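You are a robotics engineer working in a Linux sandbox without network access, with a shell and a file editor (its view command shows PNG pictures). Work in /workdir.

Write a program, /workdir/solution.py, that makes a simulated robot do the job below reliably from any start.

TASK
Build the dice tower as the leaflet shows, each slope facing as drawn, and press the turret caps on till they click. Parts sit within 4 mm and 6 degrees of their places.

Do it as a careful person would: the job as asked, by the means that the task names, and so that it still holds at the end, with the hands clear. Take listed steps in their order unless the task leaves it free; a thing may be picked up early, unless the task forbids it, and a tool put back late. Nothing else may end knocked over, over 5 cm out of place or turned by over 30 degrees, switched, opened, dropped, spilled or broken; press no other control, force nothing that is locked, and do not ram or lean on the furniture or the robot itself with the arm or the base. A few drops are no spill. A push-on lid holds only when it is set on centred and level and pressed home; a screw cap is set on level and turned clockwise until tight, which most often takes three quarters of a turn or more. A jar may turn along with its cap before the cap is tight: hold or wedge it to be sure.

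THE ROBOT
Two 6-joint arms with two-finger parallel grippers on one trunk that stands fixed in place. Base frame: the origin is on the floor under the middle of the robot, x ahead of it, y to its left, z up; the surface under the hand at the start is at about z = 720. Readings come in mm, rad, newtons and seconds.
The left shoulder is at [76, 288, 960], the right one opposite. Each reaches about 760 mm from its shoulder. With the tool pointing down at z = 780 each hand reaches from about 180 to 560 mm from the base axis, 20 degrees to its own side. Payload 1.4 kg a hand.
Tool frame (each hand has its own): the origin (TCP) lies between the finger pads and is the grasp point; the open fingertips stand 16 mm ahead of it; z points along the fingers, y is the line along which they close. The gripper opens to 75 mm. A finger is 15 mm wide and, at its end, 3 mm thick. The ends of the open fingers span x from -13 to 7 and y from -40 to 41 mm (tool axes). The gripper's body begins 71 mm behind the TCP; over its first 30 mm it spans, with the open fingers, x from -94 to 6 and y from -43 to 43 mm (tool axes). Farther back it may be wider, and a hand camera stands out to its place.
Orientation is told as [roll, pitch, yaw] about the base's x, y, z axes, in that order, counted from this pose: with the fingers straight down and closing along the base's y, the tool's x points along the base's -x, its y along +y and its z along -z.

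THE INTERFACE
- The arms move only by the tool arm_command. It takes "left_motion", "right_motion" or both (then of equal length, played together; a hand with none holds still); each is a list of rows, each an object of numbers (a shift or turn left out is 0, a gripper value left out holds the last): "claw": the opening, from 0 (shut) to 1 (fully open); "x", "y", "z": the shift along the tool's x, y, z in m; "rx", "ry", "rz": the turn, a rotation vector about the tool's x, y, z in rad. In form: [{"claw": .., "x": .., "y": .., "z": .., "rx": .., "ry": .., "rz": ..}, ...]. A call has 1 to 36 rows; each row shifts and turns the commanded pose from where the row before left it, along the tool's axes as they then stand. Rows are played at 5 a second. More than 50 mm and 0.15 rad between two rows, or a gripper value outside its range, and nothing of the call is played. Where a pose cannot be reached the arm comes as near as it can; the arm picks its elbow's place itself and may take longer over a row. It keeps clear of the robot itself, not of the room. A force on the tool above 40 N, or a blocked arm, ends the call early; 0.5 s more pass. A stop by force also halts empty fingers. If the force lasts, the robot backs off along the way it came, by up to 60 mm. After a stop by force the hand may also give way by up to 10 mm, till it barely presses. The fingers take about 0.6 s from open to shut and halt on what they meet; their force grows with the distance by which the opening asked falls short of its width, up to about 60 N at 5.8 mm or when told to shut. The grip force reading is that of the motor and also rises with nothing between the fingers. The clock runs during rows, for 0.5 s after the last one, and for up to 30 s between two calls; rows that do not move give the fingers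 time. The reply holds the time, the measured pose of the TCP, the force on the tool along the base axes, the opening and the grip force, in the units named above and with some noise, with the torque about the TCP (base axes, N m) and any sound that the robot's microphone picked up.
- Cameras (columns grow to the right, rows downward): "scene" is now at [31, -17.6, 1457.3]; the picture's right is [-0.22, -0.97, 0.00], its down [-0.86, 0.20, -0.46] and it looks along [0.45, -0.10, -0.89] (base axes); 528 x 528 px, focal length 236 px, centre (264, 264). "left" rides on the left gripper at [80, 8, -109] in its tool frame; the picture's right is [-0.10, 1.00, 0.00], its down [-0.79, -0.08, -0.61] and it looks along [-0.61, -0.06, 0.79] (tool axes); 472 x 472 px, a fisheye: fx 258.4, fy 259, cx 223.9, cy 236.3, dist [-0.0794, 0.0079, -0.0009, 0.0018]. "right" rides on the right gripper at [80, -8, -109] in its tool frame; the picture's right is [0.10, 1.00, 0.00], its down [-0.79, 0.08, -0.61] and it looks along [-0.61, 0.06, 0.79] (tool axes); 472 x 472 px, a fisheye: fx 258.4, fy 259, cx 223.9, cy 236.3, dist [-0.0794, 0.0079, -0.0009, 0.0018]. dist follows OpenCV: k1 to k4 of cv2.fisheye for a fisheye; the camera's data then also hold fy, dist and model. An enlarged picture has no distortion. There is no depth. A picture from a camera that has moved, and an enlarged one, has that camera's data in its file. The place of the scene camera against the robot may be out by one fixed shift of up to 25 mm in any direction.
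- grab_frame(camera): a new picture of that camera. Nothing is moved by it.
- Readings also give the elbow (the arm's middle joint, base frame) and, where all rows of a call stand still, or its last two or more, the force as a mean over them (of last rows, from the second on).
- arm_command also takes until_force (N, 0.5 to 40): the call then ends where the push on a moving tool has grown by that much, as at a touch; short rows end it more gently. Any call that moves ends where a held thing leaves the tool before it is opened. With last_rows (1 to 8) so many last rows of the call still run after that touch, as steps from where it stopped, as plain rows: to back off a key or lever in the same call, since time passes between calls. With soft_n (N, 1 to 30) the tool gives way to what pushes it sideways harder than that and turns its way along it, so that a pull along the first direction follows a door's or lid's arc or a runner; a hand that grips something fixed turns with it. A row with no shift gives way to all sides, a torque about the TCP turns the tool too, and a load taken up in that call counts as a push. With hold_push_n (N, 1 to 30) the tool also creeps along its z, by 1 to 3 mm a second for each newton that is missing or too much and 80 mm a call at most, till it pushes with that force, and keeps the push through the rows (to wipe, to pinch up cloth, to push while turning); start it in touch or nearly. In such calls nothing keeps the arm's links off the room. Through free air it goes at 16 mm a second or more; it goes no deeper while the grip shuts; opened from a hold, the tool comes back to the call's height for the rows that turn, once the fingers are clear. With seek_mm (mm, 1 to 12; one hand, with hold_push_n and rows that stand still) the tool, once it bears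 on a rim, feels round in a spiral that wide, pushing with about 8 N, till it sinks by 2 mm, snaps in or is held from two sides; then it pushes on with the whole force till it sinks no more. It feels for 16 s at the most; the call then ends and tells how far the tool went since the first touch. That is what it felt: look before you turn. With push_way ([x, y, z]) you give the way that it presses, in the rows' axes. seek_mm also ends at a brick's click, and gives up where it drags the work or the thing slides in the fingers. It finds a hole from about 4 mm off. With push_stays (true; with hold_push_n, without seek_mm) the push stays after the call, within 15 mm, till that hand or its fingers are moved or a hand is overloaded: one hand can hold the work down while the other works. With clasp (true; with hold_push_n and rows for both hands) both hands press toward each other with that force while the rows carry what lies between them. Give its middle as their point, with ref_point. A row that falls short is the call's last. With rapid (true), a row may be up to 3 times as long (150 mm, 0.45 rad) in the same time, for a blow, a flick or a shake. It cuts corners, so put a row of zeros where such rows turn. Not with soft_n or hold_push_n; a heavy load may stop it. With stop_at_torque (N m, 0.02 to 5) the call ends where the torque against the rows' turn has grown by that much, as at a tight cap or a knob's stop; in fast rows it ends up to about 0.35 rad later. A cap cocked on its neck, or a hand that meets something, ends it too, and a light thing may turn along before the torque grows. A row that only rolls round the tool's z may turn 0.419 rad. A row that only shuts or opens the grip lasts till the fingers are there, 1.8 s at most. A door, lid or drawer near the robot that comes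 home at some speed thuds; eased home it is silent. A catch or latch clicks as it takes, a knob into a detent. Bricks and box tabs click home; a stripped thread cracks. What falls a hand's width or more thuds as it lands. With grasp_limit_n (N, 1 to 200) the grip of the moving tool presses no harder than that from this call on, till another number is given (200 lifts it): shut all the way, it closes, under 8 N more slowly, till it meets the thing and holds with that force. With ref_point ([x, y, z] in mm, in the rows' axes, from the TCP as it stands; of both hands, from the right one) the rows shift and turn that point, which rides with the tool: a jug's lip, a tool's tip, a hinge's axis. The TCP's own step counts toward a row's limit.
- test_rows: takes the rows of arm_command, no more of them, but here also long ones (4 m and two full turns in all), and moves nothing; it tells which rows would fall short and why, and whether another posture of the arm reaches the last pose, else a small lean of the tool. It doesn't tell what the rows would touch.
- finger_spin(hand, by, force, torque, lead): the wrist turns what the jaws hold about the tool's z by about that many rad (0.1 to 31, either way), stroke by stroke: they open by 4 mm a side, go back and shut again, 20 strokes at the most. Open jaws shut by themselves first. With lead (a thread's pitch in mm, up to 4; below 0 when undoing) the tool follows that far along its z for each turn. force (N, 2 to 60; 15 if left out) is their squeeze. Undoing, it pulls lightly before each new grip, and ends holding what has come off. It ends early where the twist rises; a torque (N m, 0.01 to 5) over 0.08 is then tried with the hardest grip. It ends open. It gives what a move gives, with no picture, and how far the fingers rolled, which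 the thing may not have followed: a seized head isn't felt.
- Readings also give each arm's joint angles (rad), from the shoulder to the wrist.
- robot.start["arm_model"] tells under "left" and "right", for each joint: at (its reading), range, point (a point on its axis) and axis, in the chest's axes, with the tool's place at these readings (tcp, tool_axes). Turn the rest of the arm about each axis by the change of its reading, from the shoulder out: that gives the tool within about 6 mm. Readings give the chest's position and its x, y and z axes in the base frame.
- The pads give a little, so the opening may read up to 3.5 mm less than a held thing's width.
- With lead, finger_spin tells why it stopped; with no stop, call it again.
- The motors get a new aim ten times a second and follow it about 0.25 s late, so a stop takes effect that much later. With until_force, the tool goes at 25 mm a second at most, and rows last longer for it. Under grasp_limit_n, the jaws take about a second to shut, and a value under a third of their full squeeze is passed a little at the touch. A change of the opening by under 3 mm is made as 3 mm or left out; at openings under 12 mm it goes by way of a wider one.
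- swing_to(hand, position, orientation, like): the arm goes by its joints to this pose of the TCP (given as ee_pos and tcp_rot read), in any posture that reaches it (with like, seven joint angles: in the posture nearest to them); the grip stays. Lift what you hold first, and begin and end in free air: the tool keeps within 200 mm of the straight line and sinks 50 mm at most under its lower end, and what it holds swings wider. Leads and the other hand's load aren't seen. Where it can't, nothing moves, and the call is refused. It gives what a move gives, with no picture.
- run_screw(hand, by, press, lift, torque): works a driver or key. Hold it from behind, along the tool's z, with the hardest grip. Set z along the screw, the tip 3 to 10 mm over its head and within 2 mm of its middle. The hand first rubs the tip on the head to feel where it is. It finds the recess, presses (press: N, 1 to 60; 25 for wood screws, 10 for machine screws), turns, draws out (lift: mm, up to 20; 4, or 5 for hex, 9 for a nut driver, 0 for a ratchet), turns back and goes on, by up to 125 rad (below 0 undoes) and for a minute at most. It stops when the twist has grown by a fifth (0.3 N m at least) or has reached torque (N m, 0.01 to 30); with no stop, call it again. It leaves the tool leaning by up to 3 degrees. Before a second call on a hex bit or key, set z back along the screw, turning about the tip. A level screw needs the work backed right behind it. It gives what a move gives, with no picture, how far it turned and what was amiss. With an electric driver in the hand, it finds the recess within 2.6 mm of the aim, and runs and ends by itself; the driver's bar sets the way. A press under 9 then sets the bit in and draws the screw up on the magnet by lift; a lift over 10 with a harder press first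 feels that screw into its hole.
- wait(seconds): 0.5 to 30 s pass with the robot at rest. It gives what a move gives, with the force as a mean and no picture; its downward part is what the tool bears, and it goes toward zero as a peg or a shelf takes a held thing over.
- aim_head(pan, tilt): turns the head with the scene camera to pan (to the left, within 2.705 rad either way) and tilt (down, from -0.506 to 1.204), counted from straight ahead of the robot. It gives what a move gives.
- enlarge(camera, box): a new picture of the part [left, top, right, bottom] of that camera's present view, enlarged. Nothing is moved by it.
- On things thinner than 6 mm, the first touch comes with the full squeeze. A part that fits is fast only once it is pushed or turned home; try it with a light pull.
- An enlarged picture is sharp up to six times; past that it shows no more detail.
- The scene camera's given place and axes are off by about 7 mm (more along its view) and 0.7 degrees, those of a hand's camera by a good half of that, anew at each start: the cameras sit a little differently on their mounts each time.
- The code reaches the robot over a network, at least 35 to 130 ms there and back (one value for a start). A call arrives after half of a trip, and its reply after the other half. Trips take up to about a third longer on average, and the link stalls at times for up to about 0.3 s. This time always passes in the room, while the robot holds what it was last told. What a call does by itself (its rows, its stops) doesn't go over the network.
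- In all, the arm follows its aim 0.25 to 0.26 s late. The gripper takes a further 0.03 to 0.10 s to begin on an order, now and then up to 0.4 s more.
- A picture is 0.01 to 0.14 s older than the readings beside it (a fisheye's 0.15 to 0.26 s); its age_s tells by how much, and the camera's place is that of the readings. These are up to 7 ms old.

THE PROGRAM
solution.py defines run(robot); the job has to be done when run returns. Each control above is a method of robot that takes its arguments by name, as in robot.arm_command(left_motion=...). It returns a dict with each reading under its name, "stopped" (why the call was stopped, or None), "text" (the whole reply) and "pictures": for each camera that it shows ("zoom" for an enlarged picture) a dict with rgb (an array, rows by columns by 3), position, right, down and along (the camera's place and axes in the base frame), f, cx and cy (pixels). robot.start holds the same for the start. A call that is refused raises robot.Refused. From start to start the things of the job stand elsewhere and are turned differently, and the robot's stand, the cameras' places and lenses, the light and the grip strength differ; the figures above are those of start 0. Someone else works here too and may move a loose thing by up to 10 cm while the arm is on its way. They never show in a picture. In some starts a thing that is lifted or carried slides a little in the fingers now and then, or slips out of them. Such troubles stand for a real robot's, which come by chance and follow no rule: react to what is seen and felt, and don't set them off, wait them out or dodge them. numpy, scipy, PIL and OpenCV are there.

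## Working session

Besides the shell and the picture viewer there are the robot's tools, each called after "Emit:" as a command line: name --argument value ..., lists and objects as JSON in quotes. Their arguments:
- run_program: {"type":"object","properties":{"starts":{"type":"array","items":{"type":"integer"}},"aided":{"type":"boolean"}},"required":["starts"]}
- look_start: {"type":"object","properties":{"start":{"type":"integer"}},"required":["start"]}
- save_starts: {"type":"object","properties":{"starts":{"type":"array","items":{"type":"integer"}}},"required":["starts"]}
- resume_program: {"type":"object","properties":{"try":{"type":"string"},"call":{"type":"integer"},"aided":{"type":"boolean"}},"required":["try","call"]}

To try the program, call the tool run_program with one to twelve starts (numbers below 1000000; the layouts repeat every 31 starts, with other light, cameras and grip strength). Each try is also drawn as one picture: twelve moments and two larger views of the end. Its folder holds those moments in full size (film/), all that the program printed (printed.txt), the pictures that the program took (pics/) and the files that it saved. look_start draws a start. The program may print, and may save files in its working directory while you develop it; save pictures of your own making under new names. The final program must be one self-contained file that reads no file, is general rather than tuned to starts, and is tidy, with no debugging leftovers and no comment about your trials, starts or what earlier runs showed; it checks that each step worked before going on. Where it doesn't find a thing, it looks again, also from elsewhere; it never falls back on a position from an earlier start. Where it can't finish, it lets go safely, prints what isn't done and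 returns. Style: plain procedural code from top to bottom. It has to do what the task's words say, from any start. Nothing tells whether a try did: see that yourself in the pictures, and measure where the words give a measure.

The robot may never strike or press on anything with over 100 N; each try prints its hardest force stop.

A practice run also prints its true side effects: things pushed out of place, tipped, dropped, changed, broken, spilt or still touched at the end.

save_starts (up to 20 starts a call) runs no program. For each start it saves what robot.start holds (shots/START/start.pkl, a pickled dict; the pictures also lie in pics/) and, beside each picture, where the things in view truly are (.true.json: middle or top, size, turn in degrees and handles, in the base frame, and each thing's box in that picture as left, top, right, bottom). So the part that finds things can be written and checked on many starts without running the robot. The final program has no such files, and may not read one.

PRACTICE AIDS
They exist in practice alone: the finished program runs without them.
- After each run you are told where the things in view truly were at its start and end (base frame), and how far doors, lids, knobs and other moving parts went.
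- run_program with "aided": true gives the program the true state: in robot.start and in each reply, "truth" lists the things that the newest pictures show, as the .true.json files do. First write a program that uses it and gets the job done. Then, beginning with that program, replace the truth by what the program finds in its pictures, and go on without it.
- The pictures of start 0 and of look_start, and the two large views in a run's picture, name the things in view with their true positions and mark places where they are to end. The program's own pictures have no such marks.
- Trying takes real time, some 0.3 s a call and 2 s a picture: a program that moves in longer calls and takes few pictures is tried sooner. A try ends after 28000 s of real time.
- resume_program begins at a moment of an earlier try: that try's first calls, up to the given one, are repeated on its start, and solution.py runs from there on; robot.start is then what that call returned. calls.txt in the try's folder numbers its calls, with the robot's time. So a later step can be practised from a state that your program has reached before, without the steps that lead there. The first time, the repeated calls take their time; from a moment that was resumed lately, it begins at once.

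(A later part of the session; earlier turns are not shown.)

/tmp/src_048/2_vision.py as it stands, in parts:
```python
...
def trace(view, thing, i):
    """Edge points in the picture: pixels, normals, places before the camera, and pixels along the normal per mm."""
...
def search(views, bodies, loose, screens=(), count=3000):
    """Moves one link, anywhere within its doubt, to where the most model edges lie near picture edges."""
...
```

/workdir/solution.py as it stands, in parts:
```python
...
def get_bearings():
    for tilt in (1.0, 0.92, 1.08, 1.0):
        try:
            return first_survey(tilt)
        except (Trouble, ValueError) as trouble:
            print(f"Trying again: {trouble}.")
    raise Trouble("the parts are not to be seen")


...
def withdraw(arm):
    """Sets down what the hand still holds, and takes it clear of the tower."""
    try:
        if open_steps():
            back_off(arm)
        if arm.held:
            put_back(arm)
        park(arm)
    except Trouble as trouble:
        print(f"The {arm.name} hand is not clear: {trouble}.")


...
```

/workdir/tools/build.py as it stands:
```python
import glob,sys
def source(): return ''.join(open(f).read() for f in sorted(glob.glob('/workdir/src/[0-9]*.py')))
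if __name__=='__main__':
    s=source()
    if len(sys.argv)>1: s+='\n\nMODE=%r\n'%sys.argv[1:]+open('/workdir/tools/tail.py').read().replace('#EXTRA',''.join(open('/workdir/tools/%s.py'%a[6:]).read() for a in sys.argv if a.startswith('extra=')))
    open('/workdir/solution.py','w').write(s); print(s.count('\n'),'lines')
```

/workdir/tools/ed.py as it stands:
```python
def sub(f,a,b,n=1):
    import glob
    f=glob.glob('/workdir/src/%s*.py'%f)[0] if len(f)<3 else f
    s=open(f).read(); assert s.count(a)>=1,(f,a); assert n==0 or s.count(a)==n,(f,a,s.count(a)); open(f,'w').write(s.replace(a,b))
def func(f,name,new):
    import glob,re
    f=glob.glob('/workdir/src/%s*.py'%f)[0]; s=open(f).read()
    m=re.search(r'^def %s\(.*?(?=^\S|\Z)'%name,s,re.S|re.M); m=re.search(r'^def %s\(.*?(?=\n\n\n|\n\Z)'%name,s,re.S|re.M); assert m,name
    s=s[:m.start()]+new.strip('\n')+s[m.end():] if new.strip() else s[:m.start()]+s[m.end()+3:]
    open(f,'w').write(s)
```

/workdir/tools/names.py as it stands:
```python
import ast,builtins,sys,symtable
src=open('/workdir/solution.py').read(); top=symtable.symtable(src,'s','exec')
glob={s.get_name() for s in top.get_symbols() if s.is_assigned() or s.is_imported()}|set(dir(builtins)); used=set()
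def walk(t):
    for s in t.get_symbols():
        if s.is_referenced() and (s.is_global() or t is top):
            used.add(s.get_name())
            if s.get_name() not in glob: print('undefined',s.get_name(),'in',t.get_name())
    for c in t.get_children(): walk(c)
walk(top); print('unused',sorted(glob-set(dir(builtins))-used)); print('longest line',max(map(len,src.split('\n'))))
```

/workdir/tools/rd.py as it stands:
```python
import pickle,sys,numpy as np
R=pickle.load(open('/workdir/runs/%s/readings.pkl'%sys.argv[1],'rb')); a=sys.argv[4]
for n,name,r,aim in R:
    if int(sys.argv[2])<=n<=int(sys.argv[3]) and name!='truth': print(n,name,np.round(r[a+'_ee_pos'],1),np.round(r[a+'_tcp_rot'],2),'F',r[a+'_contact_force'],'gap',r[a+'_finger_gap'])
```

```bash
cd /workdir; tools/s 049_start4 336 470 190 | grep -v "back_off\|route\|line_up\|let_go\|search_table\|do_step\|plan_hop" | uniq | head -40; echo;  tools/s 049_start4 540 600 190 | grep -v "back_off\|route\|line_up\|let_go\|do_step\|plan_hop" | uniq | head -20; echo; tools/s 049_start4 712 738 190 | grep -v "back_off\|route\|let_go\|search_table\|do_step\|plan_hop" | uniq; python3 tools/rd.py 049_start4 733 738 right; tools/s 049_start4 805 817 190 | grep -v "back_off\|route\|let_go\|search_table\|do_step\|plan_hop" | uniq; python3 tools/rd.py 049_start4 812 817 right
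```

```text
 336 584.2 RAISE build_in Trouble('the right arm did not get there (forced: the held thing left the tool)') 
 337 585.7 survey 
 344 591.1 look_closely wall@[432 -355 746 177 0] 
 346 625.2 take right wall@[444 -366 728 -1 0] 11.40 T[464 -364 858 24] 
 350 663.0 = look_at_part True q 0.96 [-0.3 -4.3 -2.9][-0.3 0.2 -0.1] tilt 0.4 vs truth [16.7 8.7 -2.4]
 353 667.6 = look_at_part True q 0.89 [0.5 -0.6 -0.5][-0.0 0.0 0.0] tilt 0.4 vs truth [17.2 8.2 -2.9]
 357 673.7 = find_in_fingers True q 0.89 grip [51.5 0.7 121.9 -0.4 -165.4 0.2] vs truth [16.1 8.7 -1.9]
 357 673.7 set_down right place[460 -527 720 32] 
 359 684.6 = find_in_fingers True q 0.89 grip [51.7 -0.1 124.1 -0.3 -165.2 -0.5] vs truth [20.4 10.7 -5.3]
 369 702.0 = find_in_fingers True q 0.89 grip [74.8 -0.2 101.1 -0.2 -139.3 -0.6] vs truth [22.0 11.0 -2.9]
 369 702.0 build_in right place[393 -41 742 -13] T[384 -40 868 41] 
 371 714.4 = find_in_fingers True q 0.89 grip [74.8 -0.2 100.8 -0.4 -139.5 -0.5] vs truth [8.9 10.2 -0.8]
 371 714.4 post_watch right step7 
 372 720.8 hover_at right step7 156 1.30 
 375 720.8 = work 80/418 d [0.0 -0.1 0.4][-0.1 -1.0 -0.0] in base [0.2 49.1 204.7 0.3 -1.5 0.5] vs truth [7.7 10.2 -0.5]
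 380 726.3 = work 90/502 d [-0.3 0.1 0.2][0.1 0.1 -0.1] in base [-0.4 44.9 182.3 0.7 0.0 -0.4] vs truth [7.7 10.2 0.5]
 381 729.4 = enter True h 150.0
 381 729.4 lower_to right step7 143 
 382 731.2 = lower_to True h 145.3
 382 731.2 hover_at right step7 135 0.60 
 385 731.2 = work 85/447 d [-0.0 -0.1 0.2][-0.1 -0.0 0.1] in base [1.7 46.8 168.5 -0.1 0.0 0.2] vs truth [6.9 10.5 0.6]
 400 751.9 = work 90/491 d [0.1 0.1 -0.0][0.1 -0.0 -0.1] in base [1.1 45.8 163.7 -1.1 0.6 0.5] vs truth [6.9 11.2 0.9]
 406 757.7 = work 89/495 d [-0.1 -0.0 0.0][0.1 0.0 -0.1] in base [0.9 45.3 162.2 0.3 -0.0 -0.4] vs truth [6.8 11.2 1.0]
 407 760.8 = enter True h 128.8
 407 760.8 lower_to right step7 0 
 414 775.7 = lower_to True h -0.1
 415 777.3 = push_on [0.0 0.0 -6.0] z 866.2 F[0.0 -0.6 2.8] h -0.8
 418 783.0 check_seat right wall@[393 -42 743 -13 0] step7 
 421 783.0 = work 88/241 d [-1.0 1.1 1.2][-0.2 -0.2 0.4] in base [-1.7 44.3 23.5 -0.1 -0.2 0.8] vs truth [5.7 11.7 1.3]
 421 783.0 = check_seat True 88/242
 422 794.0 take right wall@[437 -377 726 178 5] 4 T[438 -369 851 28] 
 426 801.5 = look_at_part False q 0.19 [0.0 0.0 0.0][0.0 0.0 0.0] tilt 4.6 vs truth [-193.3 -117.9 70.1]
 426 801.5 RAISE take Trouble('the wall is not where it was') 
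 428 807.5 survey 
 435 811.3 look_closely wall@[703 -269 721 -121 90] 
 438 850.7 drag wall@[703 -272 722 -121 90] right T[651 -248 738 28] 
 442 873.5 = look_at_part True q 0.66 [0.2 -0.6 -1.1][-0.0 -0.1 -0.3] tilt 90.1 vs truth [13.1 17.2 -1.3]
 455 902.3 = look_at_part True q 0.43 [-22.4 -16.6 -2.2][0.1 -0.2 -39.4] tilt 90.0 vs truth [19.9 12.7 -2.2]
 455 902.3 drag wall@[592 -590 722 -161 90] right T[580 -506 739 23] 
 459 922.6 = look_at_part True q 0.75 [0.4 0.1 -1.2][-0.3 0.0 -0.3] tilt 90.3 vs truth [20.7 13.0 -1.5]

 540 1103.0 = push_on [0.0 0.0 -6.0] z 871.1 F[2.5 1.1 6.1] h -0.6
 543 1108.8 check_seat right wall@[339 -73 742 78 0] step8 
 546 1108.8 = work 80/389 d [0.2 -1.1 1.0][0.1 0.2 0.0] in base [-44.3 -0.5 23.5 -0.0 -0.2 90.6] vs truth [5.8 9.2 0.8]
 546 1108.8 = check_seat True 79/398
 547 1117.8 take right window@[445 -311 728 -1 0] 4 T[441 -311 853 30] 
 551 1125.8 = look_at_part False q 0.12 [0.0 0.0 0.0][0.0 0.0 0.0] tilt 0.0 vs truth [-100.9 -31.3 66.5]
 551 1125.8 RAISE take Trouble('the window is not where it was') 
 553 1129.4 survey 
 560 1133.4 = search_table gate@[442 -421 728 -1 0] fence@[354 -279 721 89 1] crown@[285 193 728 9 0] chute@[536 134 720 -54 0] chute@[227 397 728 148 0] ramp@[251 21 720 92 0] cap@[532 229 
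 560 1133.4 hunt window 
 566 1133.4 look_closely window@[547 196 840 -85 147] 
 572 1229.5 RAISE look_closely Trouble('the window is not where it seemed to be') 
 574 1262.8 survey 
 581 1271.0 = search_table gate@[442 -421 728 -1 0] fence@[354 -279 721 89 1] crown@[285 193 728 9 0] chute@[536 134 720 -54 0] chute@[227 397 728 148 0] ramp@[251 21 720 92 0] cap@[532 229 
 581 1271.0 hunt window 
 587 1271.0 look_closely window@[569 -150 733 -137 50] 
 593 1419.2 take right window@[619 -69 754 -53 92] 4.99 T[537 -164 767 64] 
 597 1428.9 = look_at_part False q 0.26 [0.0 0.0 0.0][0.0 0.0 0.0] tilt 91.6 vs truth [20.1 170.1 24.0]
 597 1428.9 RAISE take Trouble('the window is not where it was') 
 599 1438.8 survey 

 714 2071.5 take right gate@[442 -421 728 -1 0] 4 T[437 -421 852 40] 
 718 2078.7 = look_at_part False q 0.26 [0.0 0.0 0.0][0.0 0.0 0.0] tilt 0.0 vs truth [-20.5 -97.2 48.5]
 718 2078.7 RAISE take Trouble('the gate is not where it was') 
 720 2082.2 survey 
 727 2086.2 look_closely gate@[492 -378 742 -170 91] 
 729 2122.3 drag gate@[489 -377 745 -170 90] right T[471 -299 763 11] 
 733 2149.8 = look_at_part True q 0.91 [0.9 0.4 -0.6][-0.4 0.4 -0.3] tilt 90.1 vs truth [15.1 12.4 -2.0]
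 734 2152.0 = line_up 1.95 in 0
 736 2157.2 !! {'stopped': 'stopped in row 14 (right hand): the force on the tool passed its limit at 40 N (the readings are from after the stop); the commanded pose is now the measured one'
 737 2158.0 RAISE drag Trouble('the right arm did not get there (stopped in row 14 (right hand): the force on the tool passed its limit at 40 N (the readings are from after the stop); the co
734 arm_command [ 459.2 -311.4  768.1] [-0.01 -0.15 -0.04] F [-0.9, -1.3, -0.2] gap 0.0
735 arm_command [ 461.  -309.9  762.8] [ 0.   -0.16 -0.03] F [-0.4, 1.0, 1.4] gap 0.0
736 arm_command [ 528.3 -369.6  748.8] [ 0.02 -0.18 -0.03] F [0.6, 0.1, 0.0] gap 0.0
737 swing_to [ 528.6 -369.3  748.9] [ 0.02 -0.18 -0.03] F [0.3, 0.6, -0.5] gap 0.0
738 arm_command [ 528.7 -369.3  749. ] [ 0.02 -0.18 -0.03] F [0.8, -0.7, -0.4] gap 0.0
 806 2388.1 = look_at_part True q 0.78 [4.2 -4.4 -1.1][-0.0 0.0 7.0] tilt 90.0 vs truth [21.2 12.2 -1.1]
 806 2388.1 drag gate@[522 -602 722 167 90] right T[500 -548 734 52] 
 810 2410.0 = look_at_part True q 0.90 [0.1 -1.9 -0.8][-0.3 0.2 -0.0] tilt 90.4 vs truth [21.3 10.3 -1.2]
 813 2415.6 = line_up 2.36 in 2
 815 2423.5 !! {'stopped': 'stopped in row 27 (right hand): the force on the tool passed its limit at 40 N (the readings are from after the stop); the commanded pose is now the measured one'
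 816 2424.4 RAISE drag Trouble('the right arm did not get there (stopped in row 27 (right hand): the force on the tool passed its limit at 40 N (the readings are from after the stop); the co
812 arm_command [ 487.5 -557.1  735.7] [ 0.87 -0.17 -1.34] F [0.3, 0.8, -0.4] gap 0.0
813 arm_command [ 487.2 -556.3  735.8] [ 0.87 -0.16 -1.35] F [0.1, 1.0, 0.1] gap 0.0
814 arm_command [ 489.1 -557.1  730.4] [ 0.88 -0.17 -1.34] F [0.2, 0.6, 0.0] gap 0.0
815 arm_command [ 582.4 -465.5  727.5] [ 0.84 -0.17 -1.39] F [0.2, 0.5, 0.4] gap 0.0
816 swing_to [ 580.3 -470.5  727.1] [ 0.84 -0.17 -1.4 ] F [-0.2, 0.3, 0.4] gap 0.0
817 arm_command [ 581.  -468.7  727.1] [ 0.84 -0.17 -1.39] F [-0.9, -0.8, -0.5] gap 0.0
```

```bash
cd /workdir; sed -n 1,54p src/2_vision.py; cat src/6_look.py
```

```text
# ---------------------------------------------------------------- fitting models to pictures

def link(pose, mm=0.0, degrees=0.0):
    """A pose that a fit may change, with its doubt along and about its own axes."""
    return Record(pose=pose.copy(), doubt=np.r_[np.ones(3) * mm, np.radians(np.ones(3) * degrees)])


def hinge(pose, point, mm, degrees, axes=np.eye(4)):
    """A chain for a pose that is in doubt about a given point, along and about the axes of the room or of another pose."""
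    frame = shift(*point - axes[:3, 3]) @ axes
    return [link(frame, mm, degrees), link(np.linalg.solve(frame, pose))]


def chained(chain):
    T = np.eye(4)
    for part in chain:
        T = T @ part.pose
    return T


def body(shape, chain):
    return Record(model=shape, chain=chain)


def camera_pose(picture):
    u, _, v = np.linalg.svd(np.array([picture["right"], picture["down"], picture["along"]]).T)
    T = shift(*picture["position"])
    T[:3, :3] = u @ v
    return T


def as_view(picture, chain):
    light = cv2.GaussianBlur(picture["rgb"].astype(np.float32) ** 1.5 / 16, (0, 0), 0.7)
    return Record(rgb=picture["rgb"], light=light, chain=chain, far=None, f=picture["f"],
                  centre=np.array([picture["cx"], picture["cy"]]) - 0.5, size=np.array(light.shape[1::-1]))


def pixels(view, points):
    """Where points, given in the camera's frame, lie in an enlarged picture."""
    return view.centre + view.f * points[..., :2] / np.maximum(points[..., 2:], 1e-3)


def hidden(solids, eyes, points):
    """Which of the points have one of the solids between them and the eye. A solid around the eye doesn't count."""
    hit = np.zeros(len(points), bool)
    reach, ray = length(eyes - points), unit(eyes - points)
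    for piece in solids:
        middle = piece.points.mean(0)
        radius = length(piece.points - middle).max()
        ahead = ((middle - points) * ray).sum(1)
        i = np.flatnonzero(~hit & (length(middle - points) ** 2 - ahead ** 2 < radius ** 2) & (ahead > -radius))
        if len(i):


# ---------------------------------------------------------------- taking pictures

def enlarged(camera, pose, points, radius):
    """An enlarged picture of what lies within a radius of some points, from a camera at this pose."""
    lens, local = world.lenses[camera], moved(inverse(pose), np.atleast_2d(points))
    angles = np.arctan2(length(local[:, :2]), local[:, 2])
    spread = angles * np.polyval([*lens["dist"][::-1], 1], angles ** 2) if "dist" in lens else np.tan(angles)
    places = (lens["cx"], lens["cy"]) + lens["f"] * spread[:, None] * unit(local[:, :2])
    margins, size = lens["f"] * radius / length(local)[:, None], len(lens["rgb"])
    low, high = (places - margins).min(0), (places + margins).max(0)
    half = int(np.clip((high - low).max() / 2, size / 12, size / 3))
    left, top = np.clip((low + high) / 2, half, size - half).astype(int) - half
    box = [int(left), int(top), int(left) + 2 * half, int(top) + 2 * half]
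    return world.robot.enlarge(camera=camera, box=box)["pictures"]["zoom"]


def hand_view(arm, points, radius, mm=0.0, degrees=0.0):
    pose = hand_pose(arm) @ arm.mount
    return as_view(enlarged(arm.name, pose, points, radius), hinge(pose, np.atleast_2d(points).mean(0), mm, degrees))


def head_view(point, radius, mm=0.0, degrees=0.0):
    return as_view(enlarged("scene", world.head, point, radius), hinge(world.head, point, mm, degrees))


def overview():
    """The whole table in one picture, put together from six enlarged ones."""
    places = [np.array([x, y, TABLE + 20]) for x in (330, 640) for y in (400, 0, -400)]
    tiles = [enlarged("scene", world.head, place, 0.31 * length(place - world.head[:3, 3])) for place in places]
    corners = np.array([(-tile["cx"], -tile["cy"]) for tile in tiles])
    first = corners.min(0)
    width, height = (corners.max(0) - first + len(tiles[0]["rgb"])).astype(int)
    rgb = np.zeros((height, width, 3), np.uint8)
    for tile, corner in zip(tiles, corners):
        scale = tiles[0]["f"] / tile["f"]
        place = np.c_[np.eye(2) * scale, (corner + 0.5) * scale - 0.5 - first]
        cv2.warpAffine(tile["rgb"], place, (int(width), int(height)), rgb, cv2.INTER_CUBIC, cv2.BORDER_TRANSPARENT)
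    return as_view(dict(rgb=rgb, f=tiles[0]["f"], cx=-first[0], cy=-first[1]), [link(world.head)])


# ---------------------------------------------------------------- calibration

def find_mount(arm):
    """Finds where the camera sits on the hand, from its picture of the open fingers."""
    pose = hand_pose(arm)
    picture = enlarged(arm.name, pose @ arm.mount, moved(pose, (0, 0, -15)), 75)
    view = as_view(picture, [link(arm.mount, (3, 3, 7), 0.3)])
    fingers = as_screens(finger_things(np.eye(4), arm.gap))
    search([view], fingers, view.chain[0], count=6000)
    fit([view], fingers, reaches=(3, 3, 2, 2))
    arm.mount = chained(view.chain)


def sight_base(arm, base, doubt):
    """The joint readings and the base's pose before the hand's camera, or None if it doesn't show well."""
    middle = moved(base.pose, (50, 0, 30))
    view = hand_view(arm, middle, 170)
    screens = as_screens([thing for thing in world.things if thing is not base] + finger_things(hand_pose(arm), arm.gap))
    part = body(KINDS["base"].model, hinge(base.pose, middle, 5 * doubt, doubt))
    search([view], [part], part.chain[0], screens, 9000)
    fit([view], [part], screens, (5, 4, 3, 3, 2, 2))
    return (arm, arm.reading, inverse(chained(view.chain)) @ chained(part.chain)) if part.agree > 0.55 else None


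def calibrate(sightings, base, mounts):
    """Finds the joint offsets, camera mounts and place of the base that explain the sightings best."""
    first, about = base.pose, shift(50, 0, 30)
    doubts = np.r_[np.tile([*[0.025] * 6, 0.7, 0.7, 1.2, 0.007, 0.007, 0.007], 2), 25, 25, 0.03]

    def misfit(scaled):
        values = scaled * doubts
        for arm, mount, own in zip(world.arms, mounts, values[:24].reshape(2, 12)):
            arm.offsets, arm.mount = own[:6], mount @ from_step(own[6:])
        base.pose = shift(*first[:2, 3] + values[24:26], TABLE) @ turn(Z, heading(first) + values[26])
        errors = [to_step(inverse(base.pose @ about) @ tool_pose(arm, reading + arm.offsets) @ arm.mount @ seen @ about)
                  for arm, reading, seen in sightings]
        return np.r_[(np.array(errors) / (0.7, 0.7, 0.7, 0.003, 0.003, 0.003)).ravel(), scaled]

    if np.abs(misfit(least_squares(misfit, np.zeros(len(doubts)), loss="soft_l1", f_scale=2.0).x)).max() > 18:
        raise Trouble("the sightings of the base do not agree")


def calibrate_arms(base):
    """Looks at the base from several postures of each arm, and learns from that where the hands truly are."""
    for arm in world.arms:
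        find_mount(arm)
    mounts, sightings = [arm.mount for arm in world.arms], []
    for arm in world.arms:
        postures, _ = viewpoints(arm, moved(base.pose, (50, 0, 30)), 280, 420, obstacles(arm), 45)
        apart, seen = span(postures, joints_now(arm)).max() - span(postures, joints_now(arm)), 0
        for _ in range(10):
            posture = postures[apart.argmax()]
            apart = span(postures, posture) if not seen else np.minimum(apart, span(postures, posture))
            travel(arm, posture)
            sighting = sight_base(arm, base, 3 if not seen else 1.5)
            if sighting:
                sightings.append(sighting)
                calibrate(sightings, base, mounts)
                seen += 1
            if seen == 6:
                break
        park(arm)
        if seen < 3:
            raise Trouble(f"the {arm.name} hand's camera does not find the base")


def calibrate_head(view, base, rack, base_as_seen):
    """Shifts the head's camera so that it sees the base where the hands have found it."""
    correction = shift(*base.pose[:2, 3], 0) @ turn(Z, heading(base.pose) - heading(base_as_seen)) @ shift(
        *-base_as_seen[:2, 3], TABLE - base_as_seen[2, 3])
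    view.chain, rough = hinge(correction @ world.head, base.pose[:3, 3], 5, 0.8), correction @ rack.pose
    bodies = [body(KINDS["base"].model, [link(base.pose)]),
              body(KINDS["full_rack"].model, [link(shift(*rough[:2, 3], TABLE) @ turn(Z, heading(rough)), (8, 8, 0), (0, 0, 1.5))])]
    search([view], bodies[:1], view.chain[0])
    search([view], bodies[1:], bodies[1].chain[0])
    fit([view], bodies)
    if min(item.agree for item in bodies) < 0.45:
        raise Trouble("the head does not see the base and the rack where they were")
    world.head, rack.pose = chained(view.chain), chained(bodies[1].chain)
    view.chain = [link(world.head)]
```

```bash
cd /workdir; sed -n 1,192p src/3_find.py; sed -n 215,325p src/3_find.py
```

```text
# ---------------------------------------------------------------- finding things on the table

# Redness, yellowness and log brightness of each paint, and how far the first two may stray.
PAINTS = dict(brown=(0.15, 0.10, -0.6, 0.05), felt=(-0.17, 0.18, -0.8, 0.05), dowel=(0.05, 0.10, 0.5, 0.04),
              green=(-0.28, 0.29, -0.6, 0.08), pale=(0.02, 0.05, 0.3, 0.045), orange=(0.32, 0.18, -0.2, 0.06),
              wood=(0.22, 0.15, -0.6, 0.07), brick=(0.07, 0.11, 0.35, 0.045), red=(0.45, 0.06, -0.6, 0.07),
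              glass=(-0.05, 0.02, 0.05, 0.05), grey=(-0.01, 0.01, -0.15, 0.035), yellow=(0.14, 0.30, -0.2, 0.06),
              blue=(-0.09, -0.24, -0.2, 0.09), table=(-0.01, 0.02, 0.0, 0.03), board=(0.09, 0.13, 0.3, 0.04),
              paper=(0.0, 0.01, 0.7, 0.03))
PAINT_NUMBER = {name: k for k, name in enumerate(PAINTS)}
UNSEEN = ("leaflet", "mast", "trunk", "clutter")


def paint_likeness():
    """For each paint, how like it every one of 32 x 32 x 32 colours is."""
    r, g, b = (np.indices((32, 32, 32)).reshape(3, -1) * 8 + 9) / 94
    total = r + g + b
    return np.array([np.exp(-0.5 * (((r - g) / total - red) ** 2 + ((g - b) / total - yellow) ** 2) / stray ** 2
                            - 0.5 * ((np.log(total / 3) - bright) / 0.9) ** 2)
                     for red, yellow, bright, stray in PAINTS.values()], np.float32)


LIKENESS = paint_likeness()


def colour_numbers(rgb):
    levels = rgb.astype(np.uint16) >> 3
    return levels[..., 0] << 10 | levels[..., 1] << 5 | levels[..., 2]


def likeness(view, points, paints):
    """How like the given paints the picture is where it shows these points of the room."""
    u = np.round(pixels(view, moved(inverse(chained(view.chain)), points))).astype(int).clip(0, view.size - 1)
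    return LIKENESS[paints, colour_numbers(view.rgb[u[..., 1], u[..., 0]])]


def paint_numbers(names):
    return np.array([PAINT_NUMBER[name] for name in names], int)


def colour_match(views, thing, screens):
    """How well the faces of a fitted body have the colours that they should, from 0 to 1; low if they hardly show."""
    shape, pose, found = thing.model, chained(thing.chain), []
    for view in views:
        eye = moved(inverse(pose), chained(view.chain)[:3, 3])
        i = np.flatnonzero((unit(eye - shape.spots[:900]) * shape.normals[:900]).sum(1) > 0.15)
        i = in_sight(view, thing, shape.spots, i, [thing, *screens])
        found += list(likeness(view, moved(pose, shape.spots[i]), paint_numbers(shape.paints[i])))
    return np.minimum(np.array(found) * 2, 1).sum() / max(len(found), len(shape.spots[:900]) / 10)


CELL = 4
GRID = np.stack(np.meshgrid(np.arange(170, 900, CELL), np.arange(-700, 700, CELL), [TABLE + 4], indexing="ij"), -1)[:, :, 0]


def map_table(view):
    """Notes the outlines of the table and of the boards on it, and where the leaflet stands."""
    u = np.round(pixels(view, moved(inverse(chained(view.chain)), GRID))).astype(int).clip(0, view.size - 1)
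    bright = view.rgb[u[..., 1], u[..., 0]].mean(-1)
    grey, wooden = (likeness(view, GRID, PAINT_NUMBER[name]) for name in ("table", "board"))
    bright /= np.median(bright[grey > 0.3])

    def patches(mask, least):
        mask = cv2.morphologyEx(mask.astype(np.uint8), cv2.MORPH_OPEN, np.ones((3, 3), np.uint8))
        _, labels, stats, _ = cv2.connectedComponentsWithStats(mask, connectivity=4)
        return [GRID[labels == k][:, :2].astype(np.float32) for k in np.flatnonzero(stats[:, 4] > least) if k]

    world.table = cv2.convexHull(np.vstack(patches((grey > 0.1) & (bright > 0.68) & (bright < 1.4), 800)))
    world.boards = [moved(rack.pose, list(product((-40, 240), (-120, 120), [0])))[:, :2] for rack in all_of("rack")]
    if world.boards:
        wooden_top = (wooden > 0.3) & (depth_inside(world.table, GRID) > 0) & (depth_inside(world.boards[0], GRID) < -90)
        world.boards += [cv2.boxPoints(cv2.minAreaRect(patch)) for patch in patches(wooden_top, 800)]
    paper = patches((bright > 1.4) & (likeness(view, GRID, PAINT_NUMBER["paper"]) > 0.1) & (GRID[..., 0] > 560), 300)
    if paper:
        rim = cv2.convexHull(np.vstack(paper))[:, 0]
        sides = np.roll(rim, -1, 0) - rim
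        k = sides[:, 1].argmin()
        pose = shift(*rim[k], TABLE) @ turn(Z, np.arctan2(sides[k, 0], -sides[k, 1]))
        local = moved(inverse(pose), np.c_[np.vstack(paper), np.zeros(sum(map(len, paper)))])
        foot = local[local[:, 0] < 30, 1]
        pose = pose @ shift(0, (foot.min() + foot.max()) / 2)
        world.things = [thing for thing in world.things if thing.kind != "leaflet"] + [new_thing("leaflet", pose)]


def new_thing(kind, pose):
    """step and seat: the step that has built a part in, and where it sits on the base; rise: how far it has to be
    lifted to be free; racked: whether it stands in the rack; sure: whether its pose is known well enough to take it;
    home: where it was last taken from; failures: the arm's number and the tool's pose for each grasp that has led to trouble."""
    return Record(kind=kind, pose=pose, step=None, seat=None, rise=KINDS[kind].rise, racked=False, sure=True, home=pose,
                  failures=[])


def all_of(kind):
    return [thing for thing in world.things if thing.kind == kind]


def others_than(part):
    return [thing for thing in world.things if thing is not part]


def depth_inside(polygon, points):
    """How far inside a convex outline the points are; outside it is below zero."""
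    sides = ConvexHull(polygon.reshape(-1, 2)).equations
    return -(points[..., :2] @ sides[:, :2].T + sides[:, 2]).max(-1)


def ground(points, inset=0):
    """The height of the table or board under the points, with the boards taken as smaller by an inset."""
    on_board = np.zeros(np.shape(points)[:-1], bool)
    for board in world.boards:
        on_board |= depth_inside(board, points) > inset
    return TABLE + BOARD * on_board


def finger_ground(points, inset=0):
    """The same for a finger, which may dip down beside the table. The table goes on where the grid ends."""
    return ground(points, inset) - 40 * (depth_inside(world.table, points.clip(-680, 680)) < -9)


def resting(kind, rest):
    """The pose of a part that rests in this way with its middle over the origin. A rest's height leaves a gap under it."""
    shape = KINDS[kind].model
    x, y, _ = moved(rest, shape.middle)
    return shift(-x, -y, rest[2, 3] - moved(rest, shape.corners)[:, 2].min()) @ rest


def scan(view, kind, rest, places, step, screens):
    """Tries a resting part at each place with every heading; gives the best score and pose for each place."""
    shape, camera, lying = KINDS[kind].model, chained(view.chain), resting(kind, rest)
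    folds = KINDS[kind].folds if abs(rest[2, 2]) > 0.99 else 1
    count = int(np.ceil(6 * length(moved(lying, shape.corners)[:, :2]).max() / step / folds))
    poses = turn(Z, np.arange(count) * 2 * np.pi / folds / count) @ lying
    centre = places.mean(0)
    eyes = moved(inverse(shift(*centre) @ poses), camera[:3, 3])

    def template(points, facing, fewest, most):
        order = np.random.default_rng(0).permutation(len(points))
        i = order[np.argsort(~facing[:, order], axis=1, kind="stable")[:, :most]]
        room = moved(poses, points[i]) + centre
        clear = np.take_along_axis(facing, i, 1).ravel() & ~hidden(shape.solids, eyes.repeat(i.shape[1], 0), points[i].reshape(-1, 3))
        for screen in screens:
            into = inverse(chained(screen.chain))
            clear &= ~hidden(screen.model.solids, moved(into, camera[:3, 3]), moved(into, room.reshape(-1, 3)))
        clear = clear.reshape(i.shape)
        return i, moved(inverse(camera), room).astype(np.float32), (clear / np.maximum(clear.sum(1, keepdims=True), fewest))

    def lookup(points, offsets):
        p = points[None] + offsets[:, None, None]
        scale = np.float32(view.f) / p[..., 2]
        return [(p[..., k] * scale + np.float32(view.centre[k] + 0.5)).astype(np.int32).clip(0, view.size[k] - 1) for k in (1, 0)]

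    i, edges, edge_share = template(shape.edges, facing_edges(shape, eyes), 36, 110)
    way = pixels(view, edges + shape.along[i] @ np.swapaxes(poses[:, :3, :3], 1, 2) @ camera[:3, :3]) - pixels(view, edges)
    direction = direction_number(way[..., ::-1] * (-1, 1))
    facing = (unit(eyes[:, None] - shape.spots[:300]) * shape.normals[:300]).sum(-1) > 0.15
    j, spots, spot_share = template(shape.spots[:300], facing, len(shape.spots[:300]) / 9, 40)
    paints, worth = paint_numbers(shape.paints[:300])[j], edge_worth(0.45 * step * view.f / length(camera[:3, 3] - centre))
    scores = []
    for offsets in np.array_split(((places - centre) @ camera[:3, :3]).astype(np.float32), len(places) * count // 3000 + 1):
        row, column = lookup(edges, offsets)
        lines = (worth[edge_distances(view)[direction, row, column]] * edge_share).sum(-1)
        row, column = lookup(spots, offsets)
        colours = (np.minimum(2 * LIKENESS[paints, colour_numbers(view.rgb[row, column])], 1) * spot_share).sum(-1)
        scores.append(lines * (0.15 + colours))
    scores = np.vstack(scores)
    return scores.max(1), poses[scores.argmax(1)]


def candidates(view, kind, rest, places, step, screens, most):
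    """The best separate poses for a resting part among those places that show its paint nearby."""
    shape, lying = KINDS[kind].model, resting(kind, rest)
    spots = moved(spins(4) @ lying, shape.spots[shape.paints == KINDS[kind].paint][:10]).reshape(-1, 3)
    places = places[(likeness(view, places[:, None] + spots, PAINT_NUMBER[KINDS[kind].paint]) > 0.3).mean(1) > 0.2]
    cells, found = np.floor(places[:, :2] / 130), []
    for cell in np.unique(cells, axis=0):
        some = places[(cells == cell).all(1)]
        scores, poses = scan(view, kind, rest, some, step, screens)
        found += [(scores[k], shift(*some[k]) @ poses[k], some[k]) for k in np.argsort(-scores)[:60]]
    best = []
    for score, pose, place in sorted(found, key=lambda item: -item[0]):
        if len(best) < most and all(length(place - other) > 2.2 * step for _, _, other in best):
            best.append((score, pose, place))
    return [(score, pose) for score, pose, _ in best]


def untwisted(kind, pose, before):
    """The turn of a round part about its own axis cannot be seen, so it is left as it was before."""
    return pose @ turn(Z, -to_step(inverse(before) @ pose)[5]) if KINDS[kind].folds > 4 else pose


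    gaps = np.array([box_distances(points, thing.pose, KINDS[thing.kind].model.boxes) for thing in things])
    return height > -mm and min(height, gaps.min()) < mm + 4 and (gaps[:, :150] < 1.5).mean(1).max() < 0.25 + 0.35 * (kind in PLATES)


def any_rests(kind):
    """The ways in which a fallen part may rest: level, on top of something, or leaning at any angle."""
    polars = np.arange(0.35, 3 if kind in ("crown", "cap") else 1.8, 0.35)
    leaning = [turn(Y, polar) @ spin for polar, count in zip(polars, np.round(18 * np.sin(polars)).astype(int))
               for spin in spins(count)[:count // KINDS[kind].folds + 1]]
    return [lifted(rest, height) for rest in KINDS[kind].rests for height in (0, 12, 25)] + leaning


def box_distances(points, pose, boxes):
    local = moved(inverse(pose), points)[..., None, :]
    beyond = np.maximum(boxes[:, 0] - local, local - boxes[:, 1])
    return (length(np.maximum(beyond, 0)) + np.minimum(beyond.max(-1), 0)).min(-1)


def as_screens(things):
    return [body(KINDS[thing.kind].model, [link(thing.pose)]) for thing in things if thing.kind not in UNSEEN]


def identify(views, kind, pose, mm, degrees, screens=(), colour_share=0.6, trust=0.0):
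    """Like refine, but also tries the part turned in the ways that look much the same; gives a pose and its quality.

    Another turn has to be better by trust than the given one; with a trust of 1, none is tried.
    """
    fits = [refine(views, kind, pose, mm, degrees, screens)]
    fits += [refine(views, kind, fits[0][0] @ flip, 1.5, 1.5, screens) for flip in KINDS[kind].lookalikes if trust < 1]
    for (turned, edges, _), flip in zip(fits[1:], KINDS[kind].lookalikes):
        if edges > fits[0][1]:
            fits[0] = max(fits[0], refine(views, kind, turned @ flip, 1.5, 1.5, screens), key=lambda item: item[1])
    fits = [(pose, edges * (1 - colour_share + colour_share * colours)) for pose, edges, colours in fits]
    return max(fits, key=lambda item: item[1] + 0.06 * (item[0][2, 2] > 0.9) + trust * (item is fits[0]))


def levelled(kind, pose, most=0.22):
    """The pose turned about the part's middle so that it lies as it would at rest, or None if that takes a wider turn."""
    if KINDS[kind].folds > 4:
        ups = [np.r_[unit(pose[2, :2]) * length(rest[2, :2]), rest[2, 2]] for rest in KINDS[kind].rests]
    else:
        ups = [(rest @ spin)[2, :3] for rest in KINDS[kind].rests for spin in spins(KINDS[kind].folds)]
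    up = pose[:3, :3] @ max(ups, key=lambda up: up @ pose[2, :3])
    middle, axis = moved(pose, KINDS[kind].model.middle), np.cross(up, UP)
    righting = from_step(np.r_[0, 0, 0, unit(axis) * np.arcsin(min(length(axis), 1))])
    return shift(*middle) @ righting @ shift(*-middle) @ pose if up[2] > np.cos(most) else None


def settled(kind, pose, mm=10):
    """The pose at which a part rests on the table or on a board, if one is within so many mm of the given pose."""
    level = levelled(kind, pose, min(mm / KINDS[kind].model.radius, 0.22))
    if level is None:
        return pose
    if KINDS[kind].folds > 4:
        level = level @ turn(Z, np.arctan2(level[2, 1], level[2, 0]))
    corners = moved(level, KINDS[kind].model.corners)
    drop = corners[:, 2].min() - ground(corners.mean(0))
    return shift(0, 0, -drop) @ level if abs(drop) < mm else pose


def other_readings(eye, kind, pose):
    """Poses that look the same from an eye: not sunk in the ground and, for a plate, also slanting the other way."""
    shape, poses = KINDS[kind].model, [pose]
    ray = unit(eye - moved(pose, shape.middle))
    if kind in PLATES:
        twin = pose @ shift(*shape.middle)
        twin[:3, :3] = (np.eye(3) - 2 * np.outer(ray, ray)) @ pose[:3, :3] * (1, -1, 1)
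        poses.append(twin @ shift(*-shape.middle))
    corners = moved(np.array(poses), shape.corners)
    depths = (ground(corners, 4) - corners[..., 2]).max(1).clip(0)
    return [shift(*ray * depth / max(ray[2], 0.3)) @ pose for pose, depth in zip(poses, depths)]


def find_parts(view, kind, wanted, rests, known, good=0.55, unsure=2.0):
    """Looks over the whole table for so many parts of a kind, besides the things that are known."""
    anyhow = len(rests) > len(KINDS[kind].rests)
    unsure, degrees, fineness = (2 * unsure, 6, 10) if anyhow else (unsure, 3, 14)
    step = np.clip(KINDS[kind].model.radius / fineness, 4, 9)
    places = np.stack(np.meshgrid(np.arange(160, 810, step), np.arange(-680, 680, step), [0.0]), -1).reshape(-1, 3)
    places[:, 2] = ground(places)
    local = moved(inverse(chained(view.chain)), places)
    pictured = (np.abs(pixels(view, local) / view.size - 0.5) < 0.5).all(1) & (local[:, 2] > 2 * KINDS[kind].model.radius)
    places = places[pictured & (depth_inside(world.table, places) > -15)]
    for leaflet in all_of("leaflet"):
        places = places[box_distances(places + UP, leaflet.pose, KINDS["leaflet"].model.boxes) > 0]
    screens, found = as_screens(known), []
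    tried = [item for rest in rests for item in candidates(view, kind, rest, places, step, screens, 3 * wanted + 2)]
    tried.sort(key=lambda item: -item[0])
    tried = [(score * 0.97 ** sum(near(kind, pose, better, 40, 181) for _, better in tried[:k]), pose)
             for k, (score, pose) in enumerate(tried[:150]) if score > 0.5 * tried[0][0]]
    fitted = [identify([view], kind, pose, (0.55 * step, 0.55 * step, unsure), degrees, screens)
              for _, pose in sorted(tried, key=lambda item: -item[0])[:4 * wanted + min(2 * len(rests), 40)]]
    if anyhow:
        fitted = [identify([view], kind, pose, 2, 4, screens)
                  for first, _ in fitted for pose in other_readings(chained(view.chain)[:3, 3], kind, first)]
    for pose, quality in sorted(fitted, key=lambda item: -item[1] - 0.05 * (levelled(kind, item[0], 0.08) is not None)):
        mirage = any(thing.kind == kind and near(kind, thing.pose, pose, 12, 12) for thing in world.mirages)
        if len(found) < wanted and quality > good and not mirage and possible(kind, pose, known + found, 3 * unsure):
            found.append(new_thing(kind, pose))
    return found


def take_stock(view, rack):
    """Notes the parts that stand in the rack, and tells the panels apart by their colours."""
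    for kind, place in STOCK:
        part, others = new_thing(kind, rack.pose @ place), [new_thing(k, rack.pose @ p) for k, p in STOCK if p is not place]
        if kind in PANELS:
            part.kind = max(PANELS, key=lambda panel: colour_match(
                [view], body(KINDS[panel].model, [link(part.pose)]), as_screens(others)))
        part.racked = True
        world.things.append(part)
```

```bash
cd /workdir; for f in runs/03[01]_*/trace.txt runs/048_*/trace.txt; do echo -n "$(echo $f | cut -d/ -f2 | sed s/_start/:/)=$(grep -c "'heard': '[a-z, ]*snap" $f)$(grep -q 'tower is built' ${f/trace/printed} || echo F) "; done; echo; cat > tools/snaps.py <<'E'
import glob,re,collections
C=collections.Counter()
for f in sorted(glob.glob('/workdir/runs/0*/trace.txt')):
    if f.split('/')[-2][:3] not in ('029','030','031','048'): continue
    L=open(f).read().split('\n')
    for i,l in enumerate(L):
        if 'heard' in l and 'snap' in l:
            nxt=next(k for k in L[i+1:] if '!!' not in k); m=re.search(r'push_on \[0.0 0.0 (\S+)\]',nxt)
            C[m.group(1) if m else ' '.join(nxt.split()[2:4])]+=1
print(C)
E
python3 tools/snaps.py; grep -h "heard" runs/048_*/trace.txt | sed "s/.*'heard': '\([^']*\)'.*/\1/" | sort | uniq -c; grep -h "RAISE" runs/048_start{61,84,88}/trace.txt | grep -v Replan | cut -c1-100; tools/s 048_start84 85 135 190 | grep -B12 -A8 "tower is not" | sed 's/ q\[.*//' | cut -c1-170; tools/s 048_start59 92 126 190 | sed 's/ q\[.*//' | cut -c1-170
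```

```text
030:2=4 030:45=0F 030:62=0F 030:68=4 030:69=4 030:71=4 030:72=4 030:74=4 030:75=4 030:77=4 030:79=4 030:80=4 031:20=4 031:21=4 031:22=4 031:23=4 031:24=4 031:25=4 031:26=4 031:27=0F 031:28=3F 031:29=4 031:30=3F 031:76=4 048:58=4 048:59=3F 048:61=4 048:81=4 048:82=4 048:83=4 048:84=4 048:85=4 048:86=4 048:87=4 048:88=4 048:91=4 
Counter({'-21.0': 118, '-16.0': 18})
     47 snap
      2 thud
 644 1181.5   RAISE take Trouble('the crown is not where it was') 
  96  210.4      RAISE look_at_work Trouble('the tower is not where it was') 
 741 1315.0   RAISE take Trouble('the cap is not where it was') 
 87 192.5 = line_up 1.04 in 5
 90 196.7 = find_in_fingers True q 0.25 grip [16.4 -1.0 28.4 -1.0 -139.7 -1.0]
 90 196.7 build_in right place[361 -29 743 -5] T[356 -29 776 40] 
 92 201.9 = find_in_fingers True q 0.25 grip [17.8 -0.7 30.8 -0.6 -141.2 -0.2]
 92 201.9 post_watch right step0 
 93 210.4 hover_at right step0 122 0.70 
 96 210.4 RAISE look_at_work Trouble('the tower is not where it was') 
 98 212.4 = find_in_fingers True q 0.25 grip [17.8 -0.7 30.8 -0.6 -141.3 -0.2]
 98 212.4 survey 
 106 226.0 find_tower 
 106 226.0 = search_table post@[346 -183 728 5 0] post@[350 -238 728 5 0] post@[355 -292 728 5 0] post@[360 -347 728 5 0] wall@[525 -167 728 5 0] window@[530 -222 728 5 0
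 106 226.0 do_step 0
 106 226.0 = plan_hop right grasp[-0 1 29 58] T[271 -566 994 8] place[424 172 720 20] T[419 170 755 39] 1
 106 226.0 set_down right place[424 172 720 20] 
 109 245.0 = find_in_fingers True q 0.91 grip [17.8 -0.7 30.7 -0.7 -141.2 -0.2]
 92 190.8 = look_at_part True q 0.82 [-0.9 -0.1 -0.4][0.4 0.3 -0.1] tilt 0.5
 92 190.8 do_step 0
 92 190.8 = plan_hop right grasp[20 0 26 58] T[350 50 754 0] place[360 -94 747 -5] T[380 -96 781 0] 1
 94 201.3 take right ramp@[341 67 720 -62 0] 58 T[350 50 754 0] 
 99 213.0 = look_at_part True q 0.79 [-1.9 -0.8 0.2][-0.4 0.1 0.0] tilt 0.4
 99 213.0 = line_up 1.75 in 0
 101 216.3 = look_at_part True q 0.69 [-0.2 0.1 -0.4][0.3 0.4 -0.1] tilt 0.5
 103 219.8 = line_up 0.88 in 2
 106 223.9 = find_in_fingers True q 0.69 grip [19.2 0.2 35.2 -0.1 -179.8 -0.2]
 106 223.9 build_in right place[360 -94 747 -5] T[380 -96 781 0] 
 108 229.6 = find_in_fingers True q 0.69 grip [19.3 0.1 35.1 -0.3 -179.7 -0.3]
 108 229.6 post_watch right step0 
 110 239.1 hover_at right step0 122 0.70 
 113 239.1 RAISE look_at_work Trouble('the tower is not where it was') 
 115 241.3 = find_in_fingers True q 0.69 grip [19.3 0.1 35.0 -0.3 -179.8 -0.4]
 115 241.3 survey 
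 124 256.8 find_tower 
 124 256.8 = search_table post@[350 -238 728 -1 0] post@[349 -293 728 -1 0] post@[348 -348 728 -1 0] post@[347 -403 728 -1 0] wall@[530 -241 728 -1 0] window@[529 -296 72
 124 256.8 do_step 0
 124 256.8 = plan_hop None ramp@[261 -554 960 -51 8]
 124 256.8 = plan_hop None ramp@[261 -554 960 -51 8]
 124 256.8 put_back right 
```

```bash
cd /workdir/tools; python3 - <<'E'
from ed import *
sub('9d','''    except Trouble as trouble:
        print(f"The {arm.name} hand''','''    except (Trouble, ValueError) as trouble:
        print(f"The {arm.name} hand''')
E
cd ..; python3 tools/build.py; python3 tools/names.py; grep -n "open(\|pickle\|truth\|import \|print(" solution.py; rm -rf /tmp/src_050; cp -r src /tmp/src_050; cp solution.py /tmp/solution_050.py
```

```text
2533 lines
unused ['cap_hold', 'run']
longest line 134
7:from contextlib import suppress
8:from itertools import product
10:import cv2
11:import numpy as np
12:from scipy.ndimage import minimum_filter
13:from scipy.optimize import least_squares
14:from scipy.spatial import ConvexHull
15:from scipy.spatial.transform import Rotation
1566:def footprint(kind, poses):
1573:    rim = footprint(kind, poses)
1590:    rim = footprint(part.kind, poses) + (TABLE + (26 if keeper else 14)) * UP
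1849:            print(f"Trying again: {trouble}.")
2490:            print(f"Trying again: {trouble}.")
2503:        print(f"The {arm.name} hand is not clear: {trouble}.")
2527:        print(f"Stopped: {trouble}.")
2531:        print(f"Not built in: {', '.join(step.kind for step in open_steps())}.")
2533:        print("The tower is built.")
```

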